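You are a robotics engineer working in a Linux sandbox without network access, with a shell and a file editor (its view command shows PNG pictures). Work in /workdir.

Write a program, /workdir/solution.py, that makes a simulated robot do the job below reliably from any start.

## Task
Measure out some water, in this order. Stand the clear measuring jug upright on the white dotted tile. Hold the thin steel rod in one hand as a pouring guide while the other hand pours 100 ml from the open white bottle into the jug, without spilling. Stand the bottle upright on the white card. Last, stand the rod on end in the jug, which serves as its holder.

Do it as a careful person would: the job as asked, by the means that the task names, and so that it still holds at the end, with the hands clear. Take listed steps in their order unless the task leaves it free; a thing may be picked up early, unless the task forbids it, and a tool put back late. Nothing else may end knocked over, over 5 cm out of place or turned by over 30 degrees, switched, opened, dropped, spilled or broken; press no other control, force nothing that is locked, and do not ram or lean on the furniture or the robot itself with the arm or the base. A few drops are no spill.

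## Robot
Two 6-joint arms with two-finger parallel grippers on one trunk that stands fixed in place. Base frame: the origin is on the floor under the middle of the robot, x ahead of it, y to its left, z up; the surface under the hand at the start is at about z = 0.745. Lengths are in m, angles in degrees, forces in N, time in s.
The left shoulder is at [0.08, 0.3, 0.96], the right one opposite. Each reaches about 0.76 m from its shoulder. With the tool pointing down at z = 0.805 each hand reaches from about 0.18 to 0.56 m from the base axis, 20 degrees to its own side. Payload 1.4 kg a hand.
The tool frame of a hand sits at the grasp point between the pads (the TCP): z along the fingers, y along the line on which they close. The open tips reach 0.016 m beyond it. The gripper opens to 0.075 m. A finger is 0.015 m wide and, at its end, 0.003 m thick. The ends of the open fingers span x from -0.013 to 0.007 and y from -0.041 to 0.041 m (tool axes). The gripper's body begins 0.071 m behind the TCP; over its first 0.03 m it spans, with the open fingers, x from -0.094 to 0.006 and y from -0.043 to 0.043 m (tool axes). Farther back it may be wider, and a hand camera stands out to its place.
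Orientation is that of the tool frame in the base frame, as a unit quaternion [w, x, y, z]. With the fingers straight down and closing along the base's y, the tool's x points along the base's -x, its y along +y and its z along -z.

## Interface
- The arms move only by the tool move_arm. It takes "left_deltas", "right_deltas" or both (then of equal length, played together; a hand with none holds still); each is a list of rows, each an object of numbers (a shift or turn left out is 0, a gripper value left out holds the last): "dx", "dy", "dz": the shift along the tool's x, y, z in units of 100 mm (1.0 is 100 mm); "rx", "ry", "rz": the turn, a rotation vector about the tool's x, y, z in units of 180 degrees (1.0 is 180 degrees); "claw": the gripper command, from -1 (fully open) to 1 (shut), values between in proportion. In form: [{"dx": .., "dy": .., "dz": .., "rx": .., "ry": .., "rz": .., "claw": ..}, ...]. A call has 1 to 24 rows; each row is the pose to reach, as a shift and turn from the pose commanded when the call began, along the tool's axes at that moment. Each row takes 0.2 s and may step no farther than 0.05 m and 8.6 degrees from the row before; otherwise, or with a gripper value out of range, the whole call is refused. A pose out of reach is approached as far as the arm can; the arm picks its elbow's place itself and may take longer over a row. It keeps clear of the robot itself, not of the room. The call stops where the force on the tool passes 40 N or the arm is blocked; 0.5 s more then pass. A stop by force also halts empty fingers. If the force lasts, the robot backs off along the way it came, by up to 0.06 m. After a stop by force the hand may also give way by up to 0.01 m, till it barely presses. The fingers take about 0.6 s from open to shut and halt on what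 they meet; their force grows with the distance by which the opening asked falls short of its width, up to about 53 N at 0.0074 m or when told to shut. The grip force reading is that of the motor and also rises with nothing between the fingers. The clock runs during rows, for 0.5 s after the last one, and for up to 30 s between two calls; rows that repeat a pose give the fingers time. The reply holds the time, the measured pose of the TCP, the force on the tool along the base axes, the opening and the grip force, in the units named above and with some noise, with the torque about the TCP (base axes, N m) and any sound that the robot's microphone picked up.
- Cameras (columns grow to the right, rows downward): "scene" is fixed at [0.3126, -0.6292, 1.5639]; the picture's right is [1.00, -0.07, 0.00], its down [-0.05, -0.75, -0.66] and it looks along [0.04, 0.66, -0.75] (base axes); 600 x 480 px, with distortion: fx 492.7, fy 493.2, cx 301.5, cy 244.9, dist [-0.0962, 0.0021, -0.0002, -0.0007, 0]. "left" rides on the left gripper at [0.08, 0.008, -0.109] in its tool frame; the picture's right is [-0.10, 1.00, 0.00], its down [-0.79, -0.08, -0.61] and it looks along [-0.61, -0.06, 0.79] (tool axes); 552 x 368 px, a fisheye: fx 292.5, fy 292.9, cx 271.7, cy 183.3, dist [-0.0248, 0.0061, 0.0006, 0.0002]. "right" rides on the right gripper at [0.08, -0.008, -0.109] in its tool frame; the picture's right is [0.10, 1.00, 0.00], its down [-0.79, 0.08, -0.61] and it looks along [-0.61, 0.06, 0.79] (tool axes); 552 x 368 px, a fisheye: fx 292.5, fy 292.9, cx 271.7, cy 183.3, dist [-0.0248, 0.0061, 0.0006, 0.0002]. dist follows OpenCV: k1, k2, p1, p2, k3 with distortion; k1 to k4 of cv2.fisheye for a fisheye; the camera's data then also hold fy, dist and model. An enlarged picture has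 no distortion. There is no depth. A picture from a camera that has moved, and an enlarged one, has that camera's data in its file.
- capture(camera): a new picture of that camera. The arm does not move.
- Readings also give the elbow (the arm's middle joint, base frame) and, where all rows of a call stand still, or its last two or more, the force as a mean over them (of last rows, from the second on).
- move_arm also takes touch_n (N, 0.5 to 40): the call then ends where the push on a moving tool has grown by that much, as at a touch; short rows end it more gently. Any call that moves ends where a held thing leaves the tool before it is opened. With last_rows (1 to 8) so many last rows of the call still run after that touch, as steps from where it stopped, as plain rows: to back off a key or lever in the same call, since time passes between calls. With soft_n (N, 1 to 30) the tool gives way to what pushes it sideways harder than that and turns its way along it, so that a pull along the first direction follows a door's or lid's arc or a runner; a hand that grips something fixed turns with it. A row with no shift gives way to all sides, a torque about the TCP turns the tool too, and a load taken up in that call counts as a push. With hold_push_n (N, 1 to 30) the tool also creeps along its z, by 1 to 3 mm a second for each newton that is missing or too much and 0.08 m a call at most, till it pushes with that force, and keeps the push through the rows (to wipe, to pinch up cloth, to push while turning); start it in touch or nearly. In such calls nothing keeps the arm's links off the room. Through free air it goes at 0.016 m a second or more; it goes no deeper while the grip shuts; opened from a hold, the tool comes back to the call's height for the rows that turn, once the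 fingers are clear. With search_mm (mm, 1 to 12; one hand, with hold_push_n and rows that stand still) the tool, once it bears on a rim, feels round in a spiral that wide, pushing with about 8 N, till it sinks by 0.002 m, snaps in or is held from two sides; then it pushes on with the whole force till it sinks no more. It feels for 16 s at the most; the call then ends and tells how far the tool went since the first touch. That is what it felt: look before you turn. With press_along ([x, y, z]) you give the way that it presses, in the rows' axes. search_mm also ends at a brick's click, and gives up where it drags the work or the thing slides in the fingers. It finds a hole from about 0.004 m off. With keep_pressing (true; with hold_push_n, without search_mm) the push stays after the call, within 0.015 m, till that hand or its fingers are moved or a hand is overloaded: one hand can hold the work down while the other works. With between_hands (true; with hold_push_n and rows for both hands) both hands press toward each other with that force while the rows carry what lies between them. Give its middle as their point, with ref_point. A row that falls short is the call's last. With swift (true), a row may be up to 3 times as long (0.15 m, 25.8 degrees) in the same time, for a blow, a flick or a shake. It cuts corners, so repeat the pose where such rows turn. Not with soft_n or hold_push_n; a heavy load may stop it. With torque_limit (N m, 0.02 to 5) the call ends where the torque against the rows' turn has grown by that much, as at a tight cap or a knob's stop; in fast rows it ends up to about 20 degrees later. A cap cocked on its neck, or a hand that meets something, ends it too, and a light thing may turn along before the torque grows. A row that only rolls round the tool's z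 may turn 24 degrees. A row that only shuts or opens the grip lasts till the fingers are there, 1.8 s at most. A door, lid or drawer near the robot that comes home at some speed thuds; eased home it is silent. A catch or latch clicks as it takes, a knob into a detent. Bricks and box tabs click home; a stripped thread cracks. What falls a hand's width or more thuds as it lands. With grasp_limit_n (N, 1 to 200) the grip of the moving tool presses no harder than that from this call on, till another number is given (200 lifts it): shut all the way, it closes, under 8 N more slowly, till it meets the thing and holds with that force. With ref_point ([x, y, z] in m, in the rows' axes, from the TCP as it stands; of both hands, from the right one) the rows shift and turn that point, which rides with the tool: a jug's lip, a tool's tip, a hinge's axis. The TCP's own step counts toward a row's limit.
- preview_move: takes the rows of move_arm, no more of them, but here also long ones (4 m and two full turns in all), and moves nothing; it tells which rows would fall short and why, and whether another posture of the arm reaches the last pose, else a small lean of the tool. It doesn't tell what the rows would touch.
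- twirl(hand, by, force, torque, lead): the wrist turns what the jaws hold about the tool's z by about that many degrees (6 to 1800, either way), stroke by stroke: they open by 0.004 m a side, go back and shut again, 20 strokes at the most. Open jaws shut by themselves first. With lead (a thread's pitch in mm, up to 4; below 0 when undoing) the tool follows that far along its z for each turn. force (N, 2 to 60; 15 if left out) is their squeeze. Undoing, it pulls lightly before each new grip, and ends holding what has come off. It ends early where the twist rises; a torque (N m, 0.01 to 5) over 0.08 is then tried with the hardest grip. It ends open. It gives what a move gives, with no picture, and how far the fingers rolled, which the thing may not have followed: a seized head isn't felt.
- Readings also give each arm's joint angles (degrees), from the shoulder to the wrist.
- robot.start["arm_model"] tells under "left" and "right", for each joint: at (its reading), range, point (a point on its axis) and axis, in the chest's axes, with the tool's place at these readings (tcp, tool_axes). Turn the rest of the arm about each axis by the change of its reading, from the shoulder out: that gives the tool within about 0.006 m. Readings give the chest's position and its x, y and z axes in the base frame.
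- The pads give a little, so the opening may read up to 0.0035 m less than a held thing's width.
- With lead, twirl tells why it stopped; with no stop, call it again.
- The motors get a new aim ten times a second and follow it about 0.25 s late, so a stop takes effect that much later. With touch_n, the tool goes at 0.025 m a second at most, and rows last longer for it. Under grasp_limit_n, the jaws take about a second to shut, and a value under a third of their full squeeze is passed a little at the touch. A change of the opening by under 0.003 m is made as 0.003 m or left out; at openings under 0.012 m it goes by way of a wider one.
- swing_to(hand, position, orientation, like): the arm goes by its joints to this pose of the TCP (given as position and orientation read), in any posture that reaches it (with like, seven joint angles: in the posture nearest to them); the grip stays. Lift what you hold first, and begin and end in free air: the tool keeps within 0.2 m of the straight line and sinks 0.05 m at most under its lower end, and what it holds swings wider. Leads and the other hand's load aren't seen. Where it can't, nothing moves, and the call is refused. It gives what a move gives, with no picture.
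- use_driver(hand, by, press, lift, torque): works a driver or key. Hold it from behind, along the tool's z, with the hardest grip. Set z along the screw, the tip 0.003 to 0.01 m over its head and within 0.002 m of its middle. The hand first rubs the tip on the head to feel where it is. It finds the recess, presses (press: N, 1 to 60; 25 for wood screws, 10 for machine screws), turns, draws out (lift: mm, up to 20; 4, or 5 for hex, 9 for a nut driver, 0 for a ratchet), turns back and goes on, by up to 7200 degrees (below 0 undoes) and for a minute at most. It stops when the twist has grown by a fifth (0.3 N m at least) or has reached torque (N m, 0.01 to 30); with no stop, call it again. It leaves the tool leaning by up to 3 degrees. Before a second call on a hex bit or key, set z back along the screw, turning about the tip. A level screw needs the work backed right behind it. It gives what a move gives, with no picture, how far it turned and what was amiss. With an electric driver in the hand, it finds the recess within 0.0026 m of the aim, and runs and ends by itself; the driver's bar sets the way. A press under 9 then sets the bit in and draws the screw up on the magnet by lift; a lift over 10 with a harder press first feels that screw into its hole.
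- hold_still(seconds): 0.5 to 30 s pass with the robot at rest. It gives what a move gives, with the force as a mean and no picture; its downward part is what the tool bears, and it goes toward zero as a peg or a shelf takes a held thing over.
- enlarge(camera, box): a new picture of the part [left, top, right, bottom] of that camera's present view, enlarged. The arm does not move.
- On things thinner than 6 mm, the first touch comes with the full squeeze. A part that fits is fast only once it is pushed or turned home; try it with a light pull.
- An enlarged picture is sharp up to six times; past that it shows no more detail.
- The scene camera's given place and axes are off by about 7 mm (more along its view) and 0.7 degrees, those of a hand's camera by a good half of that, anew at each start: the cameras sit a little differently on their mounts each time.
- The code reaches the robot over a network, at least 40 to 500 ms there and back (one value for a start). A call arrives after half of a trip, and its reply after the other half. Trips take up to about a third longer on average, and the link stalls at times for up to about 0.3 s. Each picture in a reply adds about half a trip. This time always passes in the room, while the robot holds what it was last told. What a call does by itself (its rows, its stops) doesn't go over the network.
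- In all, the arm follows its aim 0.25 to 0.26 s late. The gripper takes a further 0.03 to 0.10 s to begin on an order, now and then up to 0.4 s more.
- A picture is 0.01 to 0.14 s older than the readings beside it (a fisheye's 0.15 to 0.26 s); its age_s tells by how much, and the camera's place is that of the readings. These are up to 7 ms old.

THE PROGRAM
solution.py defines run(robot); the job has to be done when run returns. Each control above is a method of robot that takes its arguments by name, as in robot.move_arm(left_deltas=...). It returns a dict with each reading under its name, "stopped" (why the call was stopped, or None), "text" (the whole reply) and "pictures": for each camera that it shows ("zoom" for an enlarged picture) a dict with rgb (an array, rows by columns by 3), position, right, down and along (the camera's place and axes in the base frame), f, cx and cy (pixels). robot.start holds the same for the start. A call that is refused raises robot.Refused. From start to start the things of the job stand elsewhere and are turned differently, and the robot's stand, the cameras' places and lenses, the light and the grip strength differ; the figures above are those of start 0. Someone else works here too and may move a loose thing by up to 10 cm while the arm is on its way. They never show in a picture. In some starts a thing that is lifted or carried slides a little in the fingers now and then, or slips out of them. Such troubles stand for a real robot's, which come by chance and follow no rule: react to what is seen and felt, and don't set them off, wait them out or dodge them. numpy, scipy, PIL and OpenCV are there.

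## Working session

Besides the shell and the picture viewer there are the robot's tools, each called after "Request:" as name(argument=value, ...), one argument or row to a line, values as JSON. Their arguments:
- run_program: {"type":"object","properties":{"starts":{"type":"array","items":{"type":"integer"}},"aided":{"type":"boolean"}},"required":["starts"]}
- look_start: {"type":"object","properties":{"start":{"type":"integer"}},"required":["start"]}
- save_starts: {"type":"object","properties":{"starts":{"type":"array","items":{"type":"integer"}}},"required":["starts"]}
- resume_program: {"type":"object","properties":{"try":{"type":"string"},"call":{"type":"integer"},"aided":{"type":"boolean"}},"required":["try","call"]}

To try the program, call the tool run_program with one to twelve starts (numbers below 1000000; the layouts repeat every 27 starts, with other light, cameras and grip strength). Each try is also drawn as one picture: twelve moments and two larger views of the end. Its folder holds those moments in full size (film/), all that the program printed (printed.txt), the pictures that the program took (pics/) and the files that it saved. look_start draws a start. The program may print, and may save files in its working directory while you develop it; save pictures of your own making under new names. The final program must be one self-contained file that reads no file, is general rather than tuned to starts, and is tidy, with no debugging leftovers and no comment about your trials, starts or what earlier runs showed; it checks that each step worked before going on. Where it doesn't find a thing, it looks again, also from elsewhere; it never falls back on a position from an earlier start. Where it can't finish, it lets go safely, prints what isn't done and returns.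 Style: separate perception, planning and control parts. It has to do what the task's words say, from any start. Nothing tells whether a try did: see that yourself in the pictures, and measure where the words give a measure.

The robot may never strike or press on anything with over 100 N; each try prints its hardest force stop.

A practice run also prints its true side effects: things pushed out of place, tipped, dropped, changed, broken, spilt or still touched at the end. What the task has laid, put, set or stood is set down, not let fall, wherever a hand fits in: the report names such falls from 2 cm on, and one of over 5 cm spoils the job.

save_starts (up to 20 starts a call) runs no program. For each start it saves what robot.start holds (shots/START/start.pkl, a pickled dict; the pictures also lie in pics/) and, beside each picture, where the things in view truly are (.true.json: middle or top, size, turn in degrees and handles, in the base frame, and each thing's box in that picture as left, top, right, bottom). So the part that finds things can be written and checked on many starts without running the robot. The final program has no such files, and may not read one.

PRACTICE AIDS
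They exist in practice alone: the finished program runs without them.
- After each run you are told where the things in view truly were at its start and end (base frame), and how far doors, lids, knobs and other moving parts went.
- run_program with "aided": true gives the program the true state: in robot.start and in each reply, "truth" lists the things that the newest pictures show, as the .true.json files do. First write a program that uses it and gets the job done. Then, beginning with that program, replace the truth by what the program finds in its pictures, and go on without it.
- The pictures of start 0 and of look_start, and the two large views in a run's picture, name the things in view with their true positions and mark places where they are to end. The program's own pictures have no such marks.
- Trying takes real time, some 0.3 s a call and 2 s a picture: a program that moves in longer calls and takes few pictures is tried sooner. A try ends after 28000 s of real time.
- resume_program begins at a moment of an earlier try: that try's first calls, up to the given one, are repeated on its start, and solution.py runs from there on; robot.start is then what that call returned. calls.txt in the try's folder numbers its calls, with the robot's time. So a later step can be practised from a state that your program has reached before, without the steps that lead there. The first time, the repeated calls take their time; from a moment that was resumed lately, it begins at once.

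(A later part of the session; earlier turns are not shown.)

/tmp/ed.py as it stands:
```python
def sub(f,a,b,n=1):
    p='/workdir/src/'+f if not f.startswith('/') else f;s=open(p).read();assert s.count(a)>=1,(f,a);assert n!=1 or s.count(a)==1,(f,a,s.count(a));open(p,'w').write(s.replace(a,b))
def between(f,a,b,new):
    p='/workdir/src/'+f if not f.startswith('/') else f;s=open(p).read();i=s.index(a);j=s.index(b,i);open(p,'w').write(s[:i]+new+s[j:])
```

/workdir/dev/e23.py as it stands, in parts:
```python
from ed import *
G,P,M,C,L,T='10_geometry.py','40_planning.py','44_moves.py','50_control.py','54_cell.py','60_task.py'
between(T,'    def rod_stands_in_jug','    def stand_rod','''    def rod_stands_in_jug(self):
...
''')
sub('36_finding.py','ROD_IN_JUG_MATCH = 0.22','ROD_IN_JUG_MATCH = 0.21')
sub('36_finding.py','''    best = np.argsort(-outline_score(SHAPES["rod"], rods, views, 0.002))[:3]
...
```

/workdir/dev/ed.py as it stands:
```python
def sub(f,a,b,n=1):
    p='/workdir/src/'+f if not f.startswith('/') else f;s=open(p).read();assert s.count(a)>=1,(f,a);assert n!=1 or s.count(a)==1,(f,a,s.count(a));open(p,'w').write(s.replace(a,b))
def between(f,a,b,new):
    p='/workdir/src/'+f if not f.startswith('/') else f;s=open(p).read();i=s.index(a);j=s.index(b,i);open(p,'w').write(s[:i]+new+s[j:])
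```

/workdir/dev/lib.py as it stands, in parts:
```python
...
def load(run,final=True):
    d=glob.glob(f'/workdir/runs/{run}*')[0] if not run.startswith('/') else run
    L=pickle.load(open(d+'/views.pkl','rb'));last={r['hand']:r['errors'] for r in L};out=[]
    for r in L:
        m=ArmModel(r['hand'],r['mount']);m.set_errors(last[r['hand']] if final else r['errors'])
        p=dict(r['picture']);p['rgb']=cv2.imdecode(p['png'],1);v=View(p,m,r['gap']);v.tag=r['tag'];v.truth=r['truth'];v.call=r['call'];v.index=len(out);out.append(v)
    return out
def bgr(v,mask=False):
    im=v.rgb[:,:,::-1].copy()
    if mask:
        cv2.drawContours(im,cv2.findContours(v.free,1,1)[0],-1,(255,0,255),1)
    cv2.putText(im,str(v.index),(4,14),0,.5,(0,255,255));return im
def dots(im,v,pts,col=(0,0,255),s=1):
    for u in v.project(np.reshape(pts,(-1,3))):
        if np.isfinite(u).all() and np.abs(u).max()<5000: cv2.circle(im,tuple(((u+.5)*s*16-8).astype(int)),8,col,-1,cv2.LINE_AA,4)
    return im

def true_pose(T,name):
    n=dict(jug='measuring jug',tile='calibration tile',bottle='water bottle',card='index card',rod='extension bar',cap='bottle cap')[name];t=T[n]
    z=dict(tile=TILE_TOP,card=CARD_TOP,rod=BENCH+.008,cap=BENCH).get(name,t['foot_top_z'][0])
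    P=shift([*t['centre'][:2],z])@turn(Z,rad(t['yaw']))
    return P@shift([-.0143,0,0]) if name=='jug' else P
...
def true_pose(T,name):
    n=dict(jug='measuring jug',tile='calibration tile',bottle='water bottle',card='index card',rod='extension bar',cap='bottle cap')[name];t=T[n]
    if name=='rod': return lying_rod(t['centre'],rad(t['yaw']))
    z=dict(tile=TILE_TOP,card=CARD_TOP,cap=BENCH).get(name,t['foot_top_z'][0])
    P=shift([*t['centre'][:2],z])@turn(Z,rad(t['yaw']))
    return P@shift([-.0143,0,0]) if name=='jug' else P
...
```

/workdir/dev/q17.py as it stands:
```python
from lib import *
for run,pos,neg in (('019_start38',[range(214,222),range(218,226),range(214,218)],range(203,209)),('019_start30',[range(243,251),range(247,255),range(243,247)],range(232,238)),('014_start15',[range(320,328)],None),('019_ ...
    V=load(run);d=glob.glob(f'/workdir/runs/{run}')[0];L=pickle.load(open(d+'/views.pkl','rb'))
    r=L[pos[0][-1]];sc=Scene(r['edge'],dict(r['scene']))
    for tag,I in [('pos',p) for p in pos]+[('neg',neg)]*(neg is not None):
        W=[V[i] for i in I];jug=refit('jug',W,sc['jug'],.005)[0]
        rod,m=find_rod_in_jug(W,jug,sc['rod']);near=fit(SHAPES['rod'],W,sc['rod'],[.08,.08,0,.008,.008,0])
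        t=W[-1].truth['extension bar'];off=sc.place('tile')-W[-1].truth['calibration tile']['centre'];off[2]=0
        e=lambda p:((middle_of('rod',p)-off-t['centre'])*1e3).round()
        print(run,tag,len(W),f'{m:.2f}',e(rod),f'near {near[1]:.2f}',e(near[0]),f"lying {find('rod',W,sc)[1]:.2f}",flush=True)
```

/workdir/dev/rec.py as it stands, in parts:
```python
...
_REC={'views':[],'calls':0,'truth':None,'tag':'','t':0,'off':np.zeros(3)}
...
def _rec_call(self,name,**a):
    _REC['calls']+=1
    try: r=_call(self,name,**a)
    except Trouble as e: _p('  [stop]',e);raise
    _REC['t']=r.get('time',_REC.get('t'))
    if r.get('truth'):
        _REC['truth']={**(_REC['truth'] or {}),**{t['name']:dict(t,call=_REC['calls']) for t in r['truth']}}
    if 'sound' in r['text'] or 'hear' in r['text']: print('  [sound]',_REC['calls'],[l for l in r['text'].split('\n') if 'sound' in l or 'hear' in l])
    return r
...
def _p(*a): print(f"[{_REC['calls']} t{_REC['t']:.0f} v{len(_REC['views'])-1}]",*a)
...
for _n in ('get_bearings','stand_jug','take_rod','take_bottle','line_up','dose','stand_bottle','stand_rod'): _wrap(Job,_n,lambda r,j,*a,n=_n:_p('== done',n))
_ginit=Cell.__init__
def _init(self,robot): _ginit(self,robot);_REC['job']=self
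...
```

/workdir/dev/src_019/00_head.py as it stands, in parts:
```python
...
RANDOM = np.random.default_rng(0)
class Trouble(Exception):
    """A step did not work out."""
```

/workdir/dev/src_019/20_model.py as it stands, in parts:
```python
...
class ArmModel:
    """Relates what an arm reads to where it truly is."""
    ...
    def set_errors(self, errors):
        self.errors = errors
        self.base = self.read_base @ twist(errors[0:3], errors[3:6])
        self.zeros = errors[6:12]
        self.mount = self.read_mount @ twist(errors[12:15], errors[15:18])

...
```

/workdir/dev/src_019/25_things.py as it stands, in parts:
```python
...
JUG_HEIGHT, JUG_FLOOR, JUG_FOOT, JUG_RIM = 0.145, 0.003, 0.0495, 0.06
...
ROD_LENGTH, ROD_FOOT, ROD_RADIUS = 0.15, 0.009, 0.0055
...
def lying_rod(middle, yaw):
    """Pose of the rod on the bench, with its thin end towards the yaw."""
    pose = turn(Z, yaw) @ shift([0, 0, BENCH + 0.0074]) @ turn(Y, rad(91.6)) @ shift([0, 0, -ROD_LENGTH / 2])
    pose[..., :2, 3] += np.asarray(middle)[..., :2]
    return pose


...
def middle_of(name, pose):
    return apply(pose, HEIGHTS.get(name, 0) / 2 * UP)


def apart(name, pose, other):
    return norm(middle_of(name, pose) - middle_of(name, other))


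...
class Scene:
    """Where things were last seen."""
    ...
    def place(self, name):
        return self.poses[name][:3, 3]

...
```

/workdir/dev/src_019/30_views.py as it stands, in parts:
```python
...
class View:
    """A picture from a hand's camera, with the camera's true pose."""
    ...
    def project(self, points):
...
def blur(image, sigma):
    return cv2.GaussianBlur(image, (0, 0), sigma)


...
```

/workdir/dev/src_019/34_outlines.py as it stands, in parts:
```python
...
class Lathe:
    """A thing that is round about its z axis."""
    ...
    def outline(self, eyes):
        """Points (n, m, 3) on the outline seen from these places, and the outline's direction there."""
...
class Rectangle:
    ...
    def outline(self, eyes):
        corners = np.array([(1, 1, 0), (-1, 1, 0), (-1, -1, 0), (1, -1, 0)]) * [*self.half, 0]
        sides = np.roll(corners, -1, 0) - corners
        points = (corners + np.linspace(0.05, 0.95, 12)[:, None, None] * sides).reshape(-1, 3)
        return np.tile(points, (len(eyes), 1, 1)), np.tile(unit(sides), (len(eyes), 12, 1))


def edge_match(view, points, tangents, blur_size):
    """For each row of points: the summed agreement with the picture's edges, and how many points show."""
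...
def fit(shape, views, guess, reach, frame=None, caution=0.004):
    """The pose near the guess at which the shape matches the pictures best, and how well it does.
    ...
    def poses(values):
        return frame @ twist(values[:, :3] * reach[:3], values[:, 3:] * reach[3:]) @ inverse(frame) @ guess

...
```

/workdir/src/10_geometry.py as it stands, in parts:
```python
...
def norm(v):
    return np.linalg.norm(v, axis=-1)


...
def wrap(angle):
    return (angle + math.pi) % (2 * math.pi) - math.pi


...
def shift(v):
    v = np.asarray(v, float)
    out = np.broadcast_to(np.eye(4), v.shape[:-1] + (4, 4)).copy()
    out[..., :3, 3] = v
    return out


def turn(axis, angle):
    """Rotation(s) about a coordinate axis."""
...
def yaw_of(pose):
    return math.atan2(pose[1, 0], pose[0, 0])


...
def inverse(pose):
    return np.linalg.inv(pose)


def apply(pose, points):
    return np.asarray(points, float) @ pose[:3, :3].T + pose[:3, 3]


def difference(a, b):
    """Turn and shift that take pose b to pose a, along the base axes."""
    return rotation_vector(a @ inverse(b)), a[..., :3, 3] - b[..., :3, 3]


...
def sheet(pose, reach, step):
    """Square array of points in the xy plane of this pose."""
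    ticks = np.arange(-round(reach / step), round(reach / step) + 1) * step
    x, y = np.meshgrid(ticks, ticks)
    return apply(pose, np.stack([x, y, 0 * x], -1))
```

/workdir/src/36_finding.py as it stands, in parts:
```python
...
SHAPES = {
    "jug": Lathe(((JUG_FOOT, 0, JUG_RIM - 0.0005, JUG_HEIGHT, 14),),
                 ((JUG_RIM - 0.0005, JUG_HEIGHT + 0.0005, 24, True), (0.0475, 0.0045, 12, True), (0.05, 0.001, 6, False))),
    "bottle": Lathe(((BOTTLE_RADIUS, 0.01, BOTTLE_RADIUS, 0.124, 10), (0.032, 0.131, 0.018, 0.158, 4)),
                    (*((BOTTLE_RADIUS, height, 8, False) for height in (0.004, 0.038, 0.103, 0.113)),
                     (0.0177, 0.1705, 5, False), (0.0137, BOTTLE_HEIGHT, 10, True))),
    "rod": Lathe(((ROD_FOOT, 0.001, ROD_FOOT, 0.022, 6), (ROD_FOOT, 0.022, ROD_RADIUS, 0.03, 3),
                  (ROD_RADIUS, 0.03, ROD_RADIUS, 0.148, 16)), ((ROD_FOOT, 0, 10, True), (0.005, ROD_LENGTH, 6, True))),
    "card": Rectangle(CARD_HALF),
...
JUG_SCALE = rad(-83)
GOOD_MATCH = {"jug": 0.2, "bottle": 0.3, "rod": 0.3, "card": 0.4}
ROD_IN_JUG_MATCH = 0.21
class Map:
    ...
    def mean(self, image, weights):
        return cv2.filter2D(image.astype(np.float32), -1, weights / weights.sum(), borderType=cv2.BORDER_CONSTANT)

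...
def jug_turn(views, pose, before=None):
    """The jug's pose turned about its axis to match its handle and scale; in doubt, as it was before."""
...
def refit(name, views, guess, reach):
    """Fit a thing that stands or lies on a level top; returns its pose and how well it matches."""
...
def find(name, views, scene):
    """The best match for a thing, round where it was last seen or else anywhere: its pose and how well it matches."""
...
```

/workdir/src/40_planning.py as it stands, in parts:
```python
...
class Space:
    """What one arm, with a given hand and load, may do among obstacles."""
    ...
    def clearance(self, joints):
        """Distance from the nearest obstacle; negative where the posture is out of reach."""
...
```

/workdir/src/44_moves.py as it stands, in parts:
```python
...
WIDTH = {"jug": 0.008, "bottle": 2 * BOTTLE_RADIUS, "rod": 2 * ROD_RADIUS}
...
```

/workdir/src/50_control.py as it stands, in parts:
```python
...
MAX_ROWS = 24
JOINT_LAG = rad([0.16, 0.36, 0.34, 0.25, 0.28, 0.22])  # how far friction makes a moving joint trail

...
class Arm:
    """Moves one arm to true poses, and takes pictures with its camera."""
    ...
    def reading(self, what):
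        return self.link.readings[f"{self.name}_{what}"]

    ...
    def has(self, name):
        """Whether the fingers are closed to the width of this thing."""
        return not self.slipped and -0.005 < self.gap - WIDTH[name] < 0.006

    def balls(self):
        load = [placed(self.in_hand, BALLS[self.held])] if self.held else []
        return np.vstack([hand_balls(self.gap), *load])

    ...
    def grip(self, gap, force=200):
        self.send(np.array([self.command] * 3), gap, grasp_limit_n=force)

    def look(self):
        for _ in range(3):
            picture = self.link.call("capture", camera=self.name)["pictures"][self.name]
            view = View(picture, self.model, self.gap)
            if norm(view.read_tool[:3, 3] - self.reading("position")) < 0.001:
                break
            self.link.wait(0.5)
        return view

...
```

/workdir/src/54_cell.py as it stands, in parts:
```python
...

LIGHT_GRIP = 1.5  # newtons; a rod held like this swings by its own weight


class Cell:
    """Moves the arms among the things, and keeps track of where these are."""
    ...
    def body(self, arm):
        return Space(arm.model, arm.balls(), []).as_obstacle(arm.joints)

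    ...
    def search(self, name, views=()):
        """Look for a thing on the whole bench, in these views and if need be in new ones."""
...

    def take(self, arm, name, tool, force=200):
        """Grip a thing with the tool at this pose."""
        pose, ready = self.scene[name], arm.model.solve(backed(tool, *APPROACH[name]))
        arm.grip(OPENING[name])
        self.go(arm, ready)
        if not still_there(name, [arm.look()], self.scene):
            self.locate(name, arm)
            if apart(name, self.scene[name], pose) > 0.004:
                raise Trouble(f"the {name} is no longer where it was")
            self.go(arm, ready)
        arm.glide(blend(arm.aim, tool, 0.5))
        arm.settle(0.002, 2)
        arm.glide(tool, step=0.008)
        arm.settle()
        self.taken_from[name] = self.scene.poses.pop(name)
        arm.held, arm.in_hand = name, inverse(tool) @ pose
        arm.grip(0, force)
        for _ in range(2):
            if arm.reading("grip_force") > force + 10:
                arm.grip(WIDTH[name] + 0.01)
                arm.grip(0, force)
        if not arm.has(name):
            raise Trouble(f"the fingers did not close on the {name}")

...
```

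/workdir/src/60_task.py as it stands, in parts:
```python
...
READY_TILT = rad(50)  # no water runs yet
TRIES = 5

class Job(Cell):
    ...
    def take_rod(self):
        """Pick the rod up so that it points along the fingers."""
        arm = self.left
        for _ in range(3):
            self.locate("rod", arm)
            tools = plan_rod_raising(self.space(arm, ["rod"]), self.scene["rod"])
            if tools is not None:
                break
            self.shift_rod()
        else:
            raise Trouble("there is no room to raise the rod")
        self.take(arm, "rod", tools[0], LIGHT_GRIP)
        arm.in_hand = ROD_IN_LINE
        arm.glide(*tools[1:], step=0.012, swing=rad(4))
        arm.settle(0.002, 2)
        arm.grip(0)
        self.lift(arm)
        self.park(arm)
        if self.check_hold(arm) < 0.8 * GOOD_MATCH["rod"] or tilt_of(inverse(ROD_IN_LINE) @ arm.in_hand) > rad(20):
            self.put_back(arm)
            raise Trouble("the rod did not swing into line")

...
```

```bash
cd /workdir/dev && grep -h "find jug [46]" ../runs/01[2-9]*/printed.txt | awk '{print $6,$7,$8,$9,$10,$11,$12,$13}' | tr -d '[]' | cut -c1-40 | paste - - - - ; cat > q18.py <<'E'
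from lib import *
run='019_start30';V=load(run);L=pickle.load(open(f'/workdir/runs/{run}/views.pkl','rb'))
W=V[66:72];r=L[71];sc=Scene(r['edge'],dict(r['scene']));T=W[-1].truth
off=sc.place('tile')-T['calibration tile']['centre'];off[2]=0;P=shift(off)@true_pose(T,'jug')
print('believed',sc['jug'][:3,3],'true',P[:3,3],'tile',sc.place('tile'))
for k in range(3):
    p,m=find('jug',W,sc);print(p[:3,3],m)
print('at truth',refit('jug',W,P,.002))
ims=[]
for v in W[1::2]:
    im=bgr(v)
    for pose,c in ((P,(0,255,0)),(p,(0,0,255))):
        pts,_=SHAPES['jug'].outline(apply(inverse(pose),v.eye)[None]);dots(im,v,apply(pose,pts[0]),c)
    ims.append(im)
cv2.imwrite('/tmp/m.png',np.hstack(ims))
E
python q18.py
```

```text
6 0.35 err 0. 2. 1. yaw -103/-102	6 0.41 err  1. -0. 1. yaw	6 0.45 err  23. -10. 1. yaw	6 0.41 err 3. 2. 1. yaw -111/-111
6 0.45 err 2. 1. 0. yaw 172/175	6 0.39 err 25. 10. 1. yaw 0/-155	6 0.33 err 1. 1. 1. yaw 165/165	6 0.44 err -0. -1. 1. yaw 163/164
6 0.00 err -0. -1. 1. yaw 162/164	6 0.45 err 0. 2. 1. yaw 174/175	6 0.29 err 1. 0. 1. yaw 142/138	6 0.38 err -0. 0. 1. yaw 138/138
6 0.31 err 18. 16. 1. yaw 0/-107	6 0.43 err -1. 2. 1. yaw -105/-107	6 0.38 err -1. -1. 0. yaw 172/170	6 0.34 err  0. -0. 0. yaw
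6 0.38 err 1. 1. 0. yaw 169/170	6 0.38 err -0. -1. 1. yaw -47/-48	6 0.41 err  1. -5. 1. yaw	6 0.28 err -1. -0. 1. yaw 27/27
6 0.29 err  -2. -15. 1. yaw	6 0.47 err 1. 2. 1. yaw -106/-108	6 0.47 err -1. -1. 1. yaw 150/147	6 0.40 err -1. -1. 1. yaw 146/147
6 0.42 err -1. -0. 1. yaw 146/147	6 0.45 err -2. -1. 1. yaw 147/147	6 0.44 err -1. -0. 1. yaw 146/147	6 0.41 err -2. -1. 1. yaw 148/147
6 0.44 err 30. -5. 1. yaw 0/169	6 0.40 err -0. -3. 1. yaw 165/155	6 0.34 err -1. 1. 1. yaw 156/157	6 0.39 err 1. 2. 1. yaw -105/-102
6 0.17 err -129. -41. 15. yaw 0/122	4 0.15 err -90. 383. 15. yaw 0/122	4 0.19 err  318. -320. 15. yaw	6 0.06 err  -12. -362. 15. yaw
4 0.19 err  -68. -299. 15. yaw	6 0.11 err  9. -6. 16. yaw	4 0.23 err  -98. -179. 16. yaw	6 0.09 err  -94. -148. 16. yaw
4 0.17 err  321. -333. 16. yaw	6 0.18 err  321. -214. 16. yaw	4 0.22 err  -78. -191. 16. yaw	6 0.45 err  21. -11. 1. yaw
6 0.43 err -1. 2. 1. yaw 128/126	6 0.28 err -3. 14. 1. yaw 112/121	6 0.25 err 2. 1. 1. yaw 120/121	6 0.43 err -2. -1. 1. yaw 123/121
6 0.44 err -0. -2. 1. yaw 0/9	6 0.25 err -1. 1. 0. yaw 7/10	6 0.45 err -3. 2. 0. yaw 10/10	6 0.39 err 12. 14. 1. yaw 0/-78
6 0.29 err 13. 16. 1. yaw 0/-78	6 0.42 err -2. -0. 1. yaw -85/-78	6 0.45 err 1. 3. 1. yaw -179/-177	6 0.39 err -2. -3. 1. yaw 158/151
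6 0.39 err -0. -1. 1. yaw 152/151	6 0.27 err -0. -1. 1. yaw 150/151	6 0.22 err  6. -7. -0. yaw	6 0.49 err -17. 25. 1. yaw 122/-53
believed [ 0.2471 -0.0808  0.761 ] true [ 0.2584 -0.0912  0.761 ] tile [ 0.2471 -0.0799  0.761 ]
[ 0.2533 -0.0791  0.761 ] 0.28462771418625094
[ 0.2534 -0.0791  0.761 ] 0.28505237505140707
[ 0.2533 -0.0791  0.761 ] 0.28471769450362633
at truth (array([[-0.515 , -0.8572,  0.    ,  0.2581],
       [ 0.8572, -0.515 ,  0.    , -0.0928],
       [ 0.    ,  0.    ,  1.    ,  0.761 ],
       [ 0.    ,  0.    ,  0.    ,  1.    ]]), np.float64(0.250520685652909))
```

View /tmp/m.png

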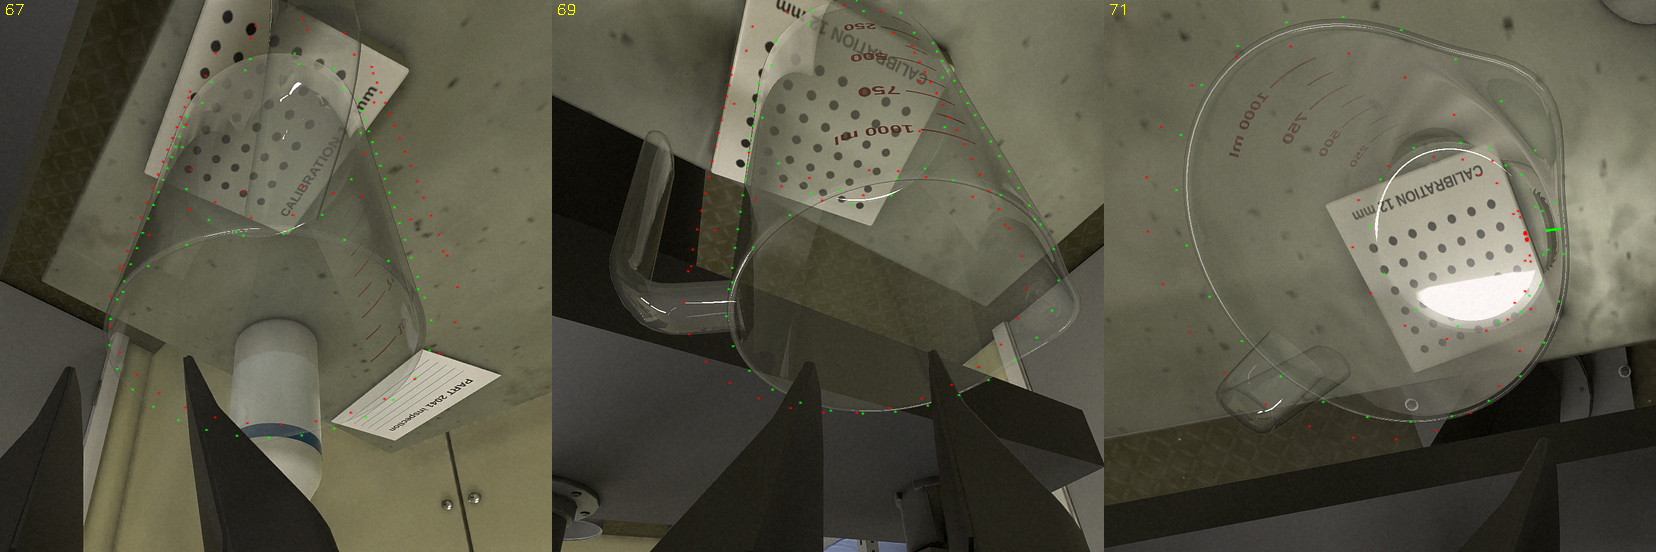

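```bash
cd /workdir/dev && cat > sets.py <<'E'
from lib import *
import re
def sets(name,counts,runs='01[2-9]*'):
    for d in sorted(glob.glob('/workdir/runs/'+runs)):
        if not os.path.exists(d+'/views.pkl'): continue
        txt=open(d+'/printed.txt').read();m=re.search(r'tile \[\s*(\S+)\s+(\S+)',txt)
        F=[(int(a),int(b)) for a,b in re.findall(r'v(\d+)\] find %s (\d+) '%name,txt) if int(b) in counts]
        if not m or not F: continue
        off=np.array([float(m[1]),float(m[2]),0]);L=pickle.load(open(d+'/views.pkl','rb'))
        for n,c in F:
            W=[]
            for i in range(n-c+1,n+1):
                r=L[i];mo=ArmModel(r['hand'],r['mount']);mo.set_errors(r['errors']);p=dict(r['picture']);p['rgb']=cv2.imdecode(p['png'],1);v=View(p,mo,r['gap']);v.index=i;W.append(v)
            if not r.get('scene') or not r['truth'] or 'tile' not in r['scene']: continue
            T=r['truth'];P=shift(off)@true_pose(T,name)
            yield d.split('/')[-1],n,W,Scene(r['edge'],dict(r['scene'])),P,T
E
cat > q19.py <<'E'
from sets import *
def maps(shape,views,centre,reach,step,bl):
    places=sheet(shift(centre),reach,step);flat=places.reshape(-1,3);out=[]
    for view in views:
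        points,tangents=shape.outline(view.eye-flat)
        m,c=edge_match(view,points+flat[:,None],tangents,bl);out.append((m.reshape(places.shape[:2]).astype(np.float32),c.reshape(places.shape[:2])))
    return places,out,points.shape[1]
name=sys.argv[1];R=[]
for run,n,W,sc,P,T in sets(name,(4,6)):
    if T[dict(jug='measuring jug',bottle='water bottle')[name]]['tilt']>10 or name not in sc.poses or apart(name,P,sc[name])>.05: continue
    places,ms,N=maps(SHAPES[name],W,P[:3,3],.03,.001,.0007);d=norm(places-P[:3,3]);row=[]
    den=sum(c for m,c in ms)+.25*N*math.sqrt(len(W))
    for k in (0,1,2,3):
        ker=(norm(sheet(np.eye(4),k+.01,1))<=k+.3).astype(np.uint8)
        S=sum(cv2.dilate(m,ker) for m,c in ms)/den;S=blur(S.astype(np.float32),max(.3,k*.6))
        row+=[S[d<.005].max(),S[d>.009].max(),d.flat[S.argmax()]*1e3]
    R.append(row);print(run,n,np.round(row,2),flush=True)
R=np.array(R).reshape(-1,4,3);print('ratio min/5%',(R[...,0]/R[...,1]).min(0),np.percentile(R[...,0]/R[...,1],10,0),'true min',R[...,0].min(0),'false max',R[...,1].max(0),'err',np.median(R[...,2],0))
E
python q19.py jug | tail -48
```

```text
013_start2 79 [0.37 0.2  2.24 0.37 0.22 2.24 0.37 0.24 2.24 0.37 0.25 2.24]
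013_start2 94 [0.39 0.24 1.41 0.4  0.26 1.41 0.41 0.28 1.   0.4  0.3  1.  ]
013_start3 85 [0.47 0.24 1.   0.48 0.24 0.   0.48 0.26 0.   0.48 0.29 0.  ]
013_start6 72 [0.41 0.24 3.61 0.43 0.26 3.61 0.44 0.29 3.61 0.44 0.33 3.61]
013_start6 85 [0.44 0.23 2.   0.46 0.26 1.   0.47 0.3  1.   0.47 0.33 1.  ]
014_start0 86 [0.38 0.2  4.12 0.4  0.23 4.12 0.42 0.28 4.12 0.41 0.31 4.12]
014_start0 97 [0.33 0.18 1.41 0.35 0.2  2.   0.37 0.23 1.   0.37 0.24 1.  ]
014_start0 203 [0.43 0.25 1.41 0.46 0.26 1.   0.47 0.28 1.41 0.46 0.31 1.41]
014_start0 216 [ 0.    0.   42.43  0.    0.   42.43  0.    0.   42.43  0.    0.   42.43]
014_start1 53 [0.45 0.23 1.   0.46 0.25 1.41 0.47 0.27 1.41 0.47 0.29 1.41]
014_start1 64 [0.29 0.19 1.41 0.3  0.2  1.41 0.31 0.22 1.   0.32 0.24 1.41]
014_start1 224 [0.37 0.22 0.   0.39 0.23 1.   0.41 0.26 1.   0.41 0.28 1.  ]
014_start15 65 [0.42 0.24 2.24 0.46 0.27 3.61 0.47 0.32 3.61 0.47 0.35 3.61]
014_start15 76 [0.37 0.18 1.   0.38 0.2  1.   0.39 0.24 1.   0.39 0.26 1.  ]
014_start15 297 [0.33 0.19 0.   0.35 0.2  0.   0.36 0.22 0.   0.35 0.24 1.  ]
014_start15 310 [0.37 0.23 1.41 0.39 0.24 1.41 0.4  0.27 1.41 0.4  0.29 1.41]
014_start21 54 [0.38 0.21 1.41 0.4  0.24 2.24 0.41 0.29 2.24 0.41 0.31 2.24]
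014_start21 67 [0.4  0.3  1.41 0.43 0.31 1.   0.44 0.33 1.   0.44 0.33 1.  ]
014_start21 172 [0.28 0.17 1.   0.29 0.19 1.   0.3  0.21 1.   0.3  0.22 1.  ]
014_start21 180 [0.3  0.2  1.   0.32 0.2  1.   0.33 0.22 1.   0.33 0.23 1.  ]
014_start4 53 [0.46 0.23 2.24 0.48 0.25 2.   0.49 0.29 2.   0.49 0.33 2.  ]
014_start4 65 [0.47 0.23 1.41 0.48 0.25 1.   0.49 0.28 1.   0.49 0.3  1.  ]
014_start4 163 [0.4  0.22 1.41 0.41 0.24 1.41 0.42 0.27 1.41 0.42 0.28 1.41]
014_start4 175 [0.41 0.26 2.24 0.42 0.27 1.41 0.43 0.29 1.41 0.43 0.31 1.41]
014_start4 187 [0.44 0.22 2.24 0.45 0.24 1.41 0.46 0.27 1.41 0.46 0.29 1.41]
014_start4 199 [0.43 0.2  1.41 0.44 0.23 1.41 0.44 0.26 1.41 0.44 0.27 1.  ]
014_start4 211 [0.4  0.23 1.41 0.41 0.25 1.41 0.42 0.27 1.41 0.41 0.29 1.41]
014_start8 138 [0.44 0.25 3.61 0.45 0.29 3.61 0.46 0.35 3.61 0.45 0.37 3.61]
014_start8 149 [0.4  0.25 1.41 0.42 0.28 1.   0.44 0.3  1.   0.44 0.32 1.  ]
014_start8 254 [0.33 0.21 1.41 0.35 0.23 1.   0.36 0.25 1.41 0.36 0.26 1.41]
019_start29 55 [0.39 0.2  2.24 0.4  0.22 2.24 0.4  0.24 2.24 0.4  0.27 2.24]
019_start30 60 [0.42 0.19 2.24 0.44 0.21 2.24 0.46 0.25 2.   0.46 0.29 2.  ]
019_start30 71 [ 0.25  0.28 13.93  0.28  0.29 13.93  0.29  0.29 13.6   0.28  0.29 13.34]
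019_start30 118 [0.25 0.17 2.24 0.26 0.18 1.   0.27 0.18 1.   0.27 0.18 1.  ]
019_start30 237 [0.42 0.23 2.24 0.43 0.26 2.24 0.43 0.28 2.24 0.43 0.29 2.  ]
019_start32 53 [0.44 0.22 1.   0.45 0.23 1.   0.46 0.24 1.   0.45 0.27 0.  ]
019_start32 64 [0.25 0.23 2.24 0.27 0.25 1.41 0.28 0.28 1.41 0.28 0.28 8.49]
019_start32 200 [0.44 0.28 3.16 0.44 0.29 3.16 0.45 0.33 3.16 0.45 0.35 3.16]
019_start36 53 [0.39 0.23 1.   0.41 0.25 1.   0.44 0.27 1.   0.44 0.28 1.  ]
019_start36 80 [0.41 0.2  0.   0.43 0.21 1.   0.45 0.23 1.   0.45 0.26 1.  ]
019_start38 55 [0.45 0.25 3.16 0.46 0.28 3.16 0.47 0.31 3.16 0.46 0.34 3.16]
019_start38 66 [0.39 0.26 2.24 0.41 0.28 2.24 0.44 0.31 2.24 0.44 0.33 2.24]
019_start38 114 [0.39 0.23 1.   0.41 0.25 1.   0.44 0.28 1.41 0.45 0.3  1.41]
019_start38 208 [0.27 0.15 1.41 0.28 0.17 2.   0.29 0.18 1.   0.29 0.18 1.  ]
019_start48 59 [0.48 0.23 2.24 0.5  0.25 2.24 0.5  0.28 2.24 0.5  0.32 2.24]
ratio min/5% [nan nan nan nan] [nan nan nan nan] true min [0. 0. 0. 0.] false max [0.2956 0.3139 0.3491 0.3748] err [1.4142 1.4142 1.4142 1.4142]/workdir/dev/q19.py:18: RuntimeWarning: invalid value encountered in divide
  R=np.array(R).reshape(-1,4,3);print('ratio min/5%',(R[...,0]/R[...,1]).min(0),np.percentile(R[...,0]/R[...,1],10,0),'true min',R[...,0].min(0),'false max',R[...,1].max(0),'err',np.median(R[...,2],0))
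```

```bash
cd /workdir/dev && cat > q20.py <<'E'
from sets import *
parts=dict(side=Lathe(((JUG_FOOT, 0, JUG_RIM - 0.0005, JUG_HEIGHT, 14),)),rim=Lathe((),((JUG_RIM - 0.0005, JUG_HEIGHT + 0.0005, 48, True),)),floor=Lathe((),((0.0475, 0.0045, 24, True),)),foot=Lathe((),((0.05, 0.001, 12, False),)))
D=[]
for run,n,W,sc,P,T in sets('jug',(4,6)):
    if T['measuring jug']['tilt']>10 or 'jug' not in sc.poses or apart('jug',P,sc['jug'])>.05: continue
    places=sheet(shift(P[:3,3]),.024,.001);flat=places.reshape(-1,3);d=norm(flat-P[:3,3]);o=[]
    for k,sh in parts.items():
        oo=[]
        for view in W:
            points,tangents=sh.outline(view.eye-flat);m,c=edge_match(view,points+flat[:,None],tangents,.0007);oo.append((m/points.shape[1],c/points.shape[1]))
        o.append(oo)
    o=np.array(o,np.float32)
    if len(W)==6 and o[:,:,1].max()>0: D.append((run,n,d,o,[v.fisheye is None for v in W]))
pickle.dump(D,open('/tmp/jug.pkl','wb'))
E
python q20.py; cat > q21.py <<'E'
import pickle,numpy as np
np.set_printoptions(precision=2,suppress=True,linewidth=150)
D=pickle.load(open('/tmp/jug.pkl','rb'))
def ev(w,wz=1,ww=1):
    R=[]
    for run,n,d,o,z in D:
        vw=np.where(z,wz,ww)[None,:,None];W=np.array(w)[:,None,None]*vw
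        S=(o[:,:,0]*W).sum((0,1))/((o[:,:,1]*W).sum((0,1))+.25*sum(w)*np.sqrt(6)*vw.mean());R.append((S[d<.005].max(),S[d>.009].max(),d[S.argmax()]*1e3))
    R=np.array(R);r=np.sort(R[:,0]/R[:,1]);print(w,wz,ww,'ratios',r[:4],np.median(r).round(2),'true',R[:,0].min().round(2),np.median(R[:,0]).round(2),'false',R[:,1].max().round(2),'err',np.percentile(R[:,2],[50,90]))
for w in ([28,24,12,6],[1,0,0,0],[0,1,0,0],[0,0,1,0],[0,0,0,1],[20,48,12,6],[14,48,24,6],[14,48,12,12],[28,48,24,12],[10,48,10,0]): ev(w)
ev([20,48,12,6],1,0);ev([20,48,12,6],0,1)
E
python q21.py
```

```text
[28, 24, 12, 6] 1 1 ratios [0.88 1.02 1.34 1.46] 1.78 true 0.25 0.4 false 0.3 err [1.41 3.47]
[1, 0, 0, 0] 1 1 ratios [0.3  0.4  1.07 1.22] 1.5 true 0.11 0.49 false 0.48 err [2.   3.88]
[0, 1, 0, 0] 1 1 ratios [1.02 1.27 1.41 1.51] 2.21 true 0.15 0.3 false 0.19 err [2.12 3.47]
[0, 0, 1, 0] 1 1 ratios [1.   1.05 1.06 1.1 ] 1.47 true 0.26 0.4 false 0.4 err [2.24 5.7 ]
[0, 0, 0, 1] 1 1 ratios [0.96 0.99 1.   1.01] 1.33 true 0.27 0.52 false 0.56 err [2.53 4.4 ]
[20, 48, 12, 6] 1 1 ratios [1.33 1.44 1.5  1.51] 1.9 true 0.25 0.36 false 0.24 err [1.71 3.16]
[14, 48, 24, 6] 1 1 ratios [1.44 1.45 1.52 1.58] 1.88 true 0.25 0.36 false 0.24 err [1.41 3.06]
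[14, 48, 12, 12] 1 1 ratios [1.51 1.53 1.53 1.57] 1.85 true 0.25 0.36 false 0.24 err [1.41 3.06]
[28, 48, 24, 12] 1 1 ratios [1.22 1.39 1.39 1.51] 1.83 true 0.26 0.38 false 0.28 err [1.41 3.06]
[10, 48, 10, 0] 1 1 ratios [1.39 1.41 1.47 1.62] 2.05 true 0.21 0.33 false 0.2 err [2.   3.16]
[20, 48, 12, 6] 1 0 ratios [1.4  1.54 1.64 1.68] 2.05 true 0.26 0.37 false 0.22 err [1.41 3.06]
[20, 48, 12, 6] 0 1 ratios [1.24 1.24 1.27 1.39] 1.78 true 0.23 0.36 false 0.26 err [1.41 3.06]
```

```bash
cd /workdir/dev && python - <<'E'
from ed import *
sub('36_finding.py','''JUG_RIM - 0.0005, JUG_HEIGHT, 14),),
                 ((JUG_RIM - 0.0005, JUG_HEIGHT + 0.0005, 24, True), (0.0475, 0.0045, 12, True), (0.05, 0.001, 6, False))),''','''JUG_RIM - 0.0005, JUG_HEIGHT, 8),),
                 ((JUG_RIM - 0.0005, JUG_HEIGHT + 0.0005, 44, True), (0.0475, 0.0045, 14, True), (0.05, 0.001, 9, False))),''')
E
cat >> sets.py <<'E'
def surveys(runs='01[2-9]*'):
    for d in sorted(glob.glob('/workdir/runs/'+runs)):
        if not os.path.exists(d+'/views.pkl'): continue
        txt=open(d+'/printed.txt').read();m=re.search(r'tile \[\s*(\S+)\s+(\S+)',txt)
        L=pickle.load(open(d+'/views.pkl','rb'));k=next((i for i,r in enumerate(L) if r['errors'].any()),None)
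        if not m or k is None or not L[k].get('scene') or not L[k]['truth']: continue
        off=np.array([float(m[1]),float(m[2]),0]);E={r['hand']:r['errors'] for r in L if r['errors'].any()};W=[]
        if len(E)<2: continue
        for r in L[:k]:
            if r['picture'].get('model')!='fisheye': continue
            mo=ArmModel(r['hand'],r['mount']);mo.set_errors(E[r['hand']]);p=dict(r['picture']);p['rgb']=cv2.imdecode(p['png'],1);W.append(View(p,mo,r['gap']))
        T=L[k-1]['truth'];yield d.split('/')[-1],W,Scene(L[k]['edge'],{'tile':L[k]['scene']['tile']}),{n:shift(off)@true_pose(T,n) for n in ('jug','bottle','card','rod')}
E
cat > q22.py <<'E'
from sets import *
for run,W,sc,P in surveys():
    o=[]
    for n in ('bottle','card','rod','jug'):
        p,m=find(n,W,sc);sc.poses[n]=p;o+=[f'{n} {m:.2f} {apart(n,p,P[n])*1e3:.0f}']
    print(run,len(W),*o,f"yaw {np.degrees(wrap(yaw_of(jug_turn(W,p))-yaw_of(P['jug']))):.0f}",flush=True)
E
python q22.py &
cat > q23.py <<'E'
from sets import *
ims=[]
for run,n,W,sc,P,T in sets('rod',(4,),'019*'):
    v=W[1];p=v.project(apply(P,[[0,0,0],[0,0,.15]]));c=p.mean(0);d=(p[1]-p[0])/500;A=np.array([[d[0],-d[1],0],[d[1],d[0],0]]);A[:,2]=c-A[:,:2]@[300,70]
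    ims.append(cv2.warpAffine(v.rgb[:,:,::-1],A,(600,140),flags=cv2.WARP_INVERSE_MAP|1))
    v=W[3];p=v.project(apply(P,[[0,0,0],[0,0,.15]]));c=p.mean(0);d=(p[1]-p[0])/500;A=np.array([[d[0],-d[1],0],[d[1],d[0],0]]);A[:,2]=c-A[:,:2]@[300,70]
    ims.append(cv2.warpAffine(v.rgb[:,:,::-1],A,(600,140),flags=cv2.WARP_INVERSE_MAP|1))
ims=ims[:18];cv2.imwrite('/tmp/m.png',np.vstack([np.hstack(ims[i:i+2]) for i in range(0,len(ims),2)]))
E
python q23.py; wait
```

```text
013_start2 47 bottle 0.62 1 card 0.80 0 rod 0.44 10 jug 0.21 1 yaw -1
013_start6 44 bottle 0.65 2 card 0.72 3 rod 0.42 7 jug 0.34 3 yaw -0
014_start0 48 bottle 0.57 1 card 0.65 2 rod 0.45 10 jug 0.28 2 yaw 1
014_start1 27 bottle 0.63 0 card 0.77 1 rod 0.45 3 jug 0.28 1 yaw -1
014_start15 31 bottle 0.50 1 card 0.81 1 rod 0.42 1 jug 0.23 1 yaw 2
014_start21 27 bottle 0.58 1 card 0.73 1 rod 0.33 2 jug 0.25 3 yaw -0
014_start4 27 bottle 0.64 0 card 0.80 1 rod 0.44 7 jug 0.34 1 yaw 2
014_start8 31 bottle 0.61 3 card 0.34 336 rod 0.45 11 jug 0.33 6 yaw -2
019_start29 28 bottle 0.61 3 card 0.78 3 rod 0.41 12 jug 0.27 2 yaw -1
019_start30 28 bottle 0.68 1 card 0.69 1 rod 0.44 8 jug 0.33 2 yaw -1
019_start32 27 bottle 0.66 2 card 0.59 2 rod 0.43 10 jug 0.33 3 yaw 0
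019_start36 27 bottle 0.59 0 card 0.75 2 rod 0.43 9 jug 0.30 3 yaw 0
019_start38 28 bottle 0.59 0 card 0.83 1 rod 0.39 8 jug 0.23 3 yaw -164
019_start48 27 bottle 0.60 2 card 0.80 2 rod 0.32 2 jug 0.29 3 yaw 3
```

View /tmp/m.png

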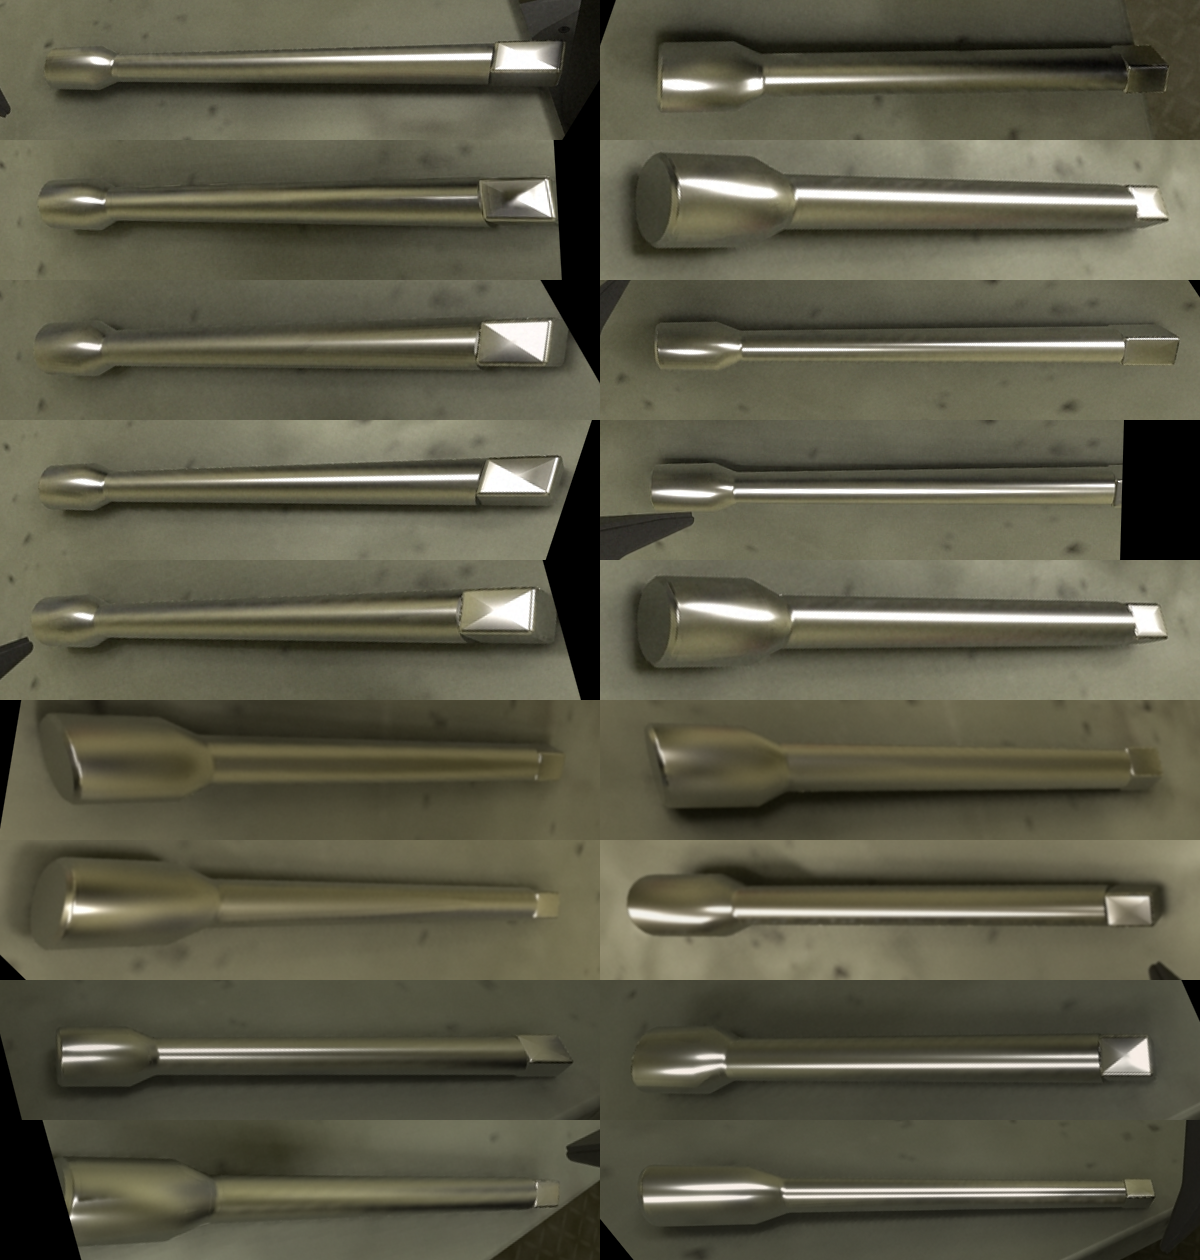

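```bash
cd /workdir/dev && cat > q24.py <<'E'
from sets import *
def shp(a,b,c,d,e,z0=.022,z1=.03,extra=()):
    return Lathe(((ROD_FOOT, 0.001, ROD_FOOT, z0, a), (ROD_FOOT, z0, ROD_RADIUS, z1, b),(ROD_RADIUS, z1, ROD_RADIUS, 0.148, c)), ((ROD_FOOT, 0, d, True), (0.005, ROD_LENGTH, e, True))+extra)
S={'old':shp(6,3,16,10,6),'cone':shp(6,8,12,10,6),'cone2':shp(8,10,12,12,6,.021,.031),'neck':shp(8,8,12,12,6,.022,.03,((.0055,.031,6,False),(.005,.139,6,False)))}
R={k:[] for k in S}
for run,n,W,sc,P,T in sets('rod',(4,),sys.argv[1]):
    if 'rod' not in sc.poses or apart('rod',P,sc['rod'])>.03: continue
    middle,yaw=middle_of('rod',P),math.atan2(P[1,2],P[0,2]);frame=shift(middle)@turn(Z,yaw)
    for k,sh in S.items():
        f=[fit(sh,W,lying_rod(middle+RANDOM.normal(size=3)*.003,yaw+w),[0,0,.08,.015,.005,0],frame) for w in (0,math.pi)]
        e=apply(inverse(frame),middle_of('rod',f[0][0]))
        R[k].append((f[0][1],f[1][1],e[0]*1e3,e[1]*1e3))
for k,r in R.items():
    r=np.array(r);d=np.sort(r[:,0]-r[:,1]);print(k,len(r),'margin',d[:4].round(3),np.median(d).round(3),'true',r[:,0].min().round(2),'along',r[:,2].mean().round(1),r[:,2].std().round(1),'across',r[:,3].std().round(1))
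E
python q24.py '019*' > /tmp/a.txt & python q24.py '01[34]*'; wait; cat /tmp/a.txt
```

```text
old 19 margin [0.    0.    0.013 0.02 ] 0.073 true 0.0 along -0.5 1.9 across 3.7
cone 19 margin [0.    0.034 0.037 0.041] 0.088 true 0.0 along -1.0 2.1 across 3.7
cone2 19 margin [0.    0.019 0.026 0.032] 0.08 true 0.0 along -0.1 2.0 across 3.5
neck 19 margin [0.    0.038 0.05  0.054] 0.069 true 0.0 along 0.6 4.1 across 4.1
old 9 margin [0.001 0.025 0.036 0.068] 0.069 true 0.44 along 1.2 1.4 across 1.7
cone 9 margin [0.054 0.063 0.088 0.098] 0.099 true 0.44 along 0.6 1.3 across 1.7
cone2 9 margin [0.02  0.068 0.072 0.089] 0.089 true 0.45 along 1.0 1.2 across 1.8
neck 9 margin [0.07  0.077 0.082 0.096] 0.099 true 0.35 along 0.3 1.0 across 1.7
```

```bash
cd /workdir/dev && cat > e24.py <<'E'
from ed import *
G,P,M,C,L,T,F='10_geometry.py','40_planning.py','44_moves.py','50_control.py','54_cell.py','60_task.py','36_finding.py'
sub(F,'ROD_RADIUS, 0.03, 3),','ROD_RADIUS, 0.03, 8),')
sub(F,'ROD_RADIUS, 0.148, 16))','ROD_RADIUS, 0.148, 12))')
sub(F,'{"jug": 0.2, "bottle": 0.3, "rod": 0.3,','{"jug": 0.17, "bottle": 0.3, "rod": 0.28,')
sub(L,'''LIGHT_GRIP = 1.5  # newtons; a rod held like this swings by its own weight


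''','''
''')
sub(C,'''JOINT_LAG =''','''LIGHT_GRIP = 1.5  # newtons; a rod held like this swings by its own weight
JOINT_LAG =''')
sub(C,'''    def look(self):''','''    def pinch(self, width):
        """Hold a thing lightly. The fingers may stall short of it or bite too hard, and then try again."""
        force = LIGHT_GRIP
        for _ in range(5):
            self.grip(width + 0.006)
            self.grip(0, force)
            if self.gap > width + 0.001:
                force += 0.5
            elif self.reading("grip_force") < force + 10:
                return

    def look(self):''')
sub(L,'def take(self, arm, name, tool, force=200):','def take(self, arm, name, tool, lightly=False):')
between(L,'        arm.grip(0, force)\n        for','        if not arm.has(name):\n            raise Trouble(f"the fingers did','''        if lightly:
            arm.pinch(WIDTH[name])
        else:
            arm.grip(0)
''')
sub(T,'tools[0], LIGHT_GRIP)','tools[0], lightly=True)')
sub(T,'TRIES = 5','TRIES = 8')
R='/workdir/dev/rec.py'
sub(R,"    except Trouble as e: _p('  [stop]',e);raise","""    except Trouble as e:
        j=_REC.get('job');_p('  [stop]',e,j and [(np.degrees(a.joints).round().tolist(),a.held) for a in j.arms],j and Space(j.left.model,j.left.balls(),[j.body(j.right)]).clearance(j.left.joints).round(3));raise""")
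sub(R,"_ginit=Cell.__init__","""_settle=Arm.settle
def _rsettle(self,*a):
    w=self.aim;e=lambda:(difference(self.pose,w)[1]*1e3).round().astype(int).tolist();b=e();_settle(self,*a)
    if self.held and max(map(abs,b))>5: _p('  settle',self.name,self.held,b,e())
Arm.settle=_rsettle
_ginit=Cell.__init__""")
E
python e24.py && python q17.py && cd .. && ./mk.sh && python -c "import solution"
```

```text
019_start38 pos 8 0.24 [ 0. -2. -0.] near 0.24 [ 0. -2. -1.] lying 0.23
019_start38 pos 8 0.28 [ 1. -2. -0.] near 0.27 [ 1. -2. -1.] lying 0.26
019_start38 pos 4 0.27 [-12.  -7.   2.] near 0.26 [ 3.  0. -1.] lying 0.27
019_start38 neg 6 0.17 [ 136. -357. -180.] near 0.06 [  90. -338. -176.] lying 0.29
019_start30 pos 8 0.22 [-11.  -3.  -0.] near 0.21 [-2. -1. -2.] lying 0.26
019_start30 pos 8 0.30 [-3. -0. -1.] near 0.30 [-3. -0. -1.] lying 0.18
019_start30 pos 4 0.29 [ 32.   4. -10.] near 0.22 [-4. -7. -2.] lying 0.24
019_start30 neg 6 0.22 [ -57. -392. -179.] near 0.03 [ -85. -320. -181.] lying 0.16
014_start15 pos 8 0.31 [ 3. -1. -2.] near 0.29 [ 4. -4. -1.] lying 0.20
019_start32 pos 4 0.38 [-1.  1. -2.] near 0.33 [ 5.  2. -1.] lying 0.24
019_start32 neg 6 0.18 [  80. -287. -179.] near 0.12 [  -8. -318. -179.] lying 0.16
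```

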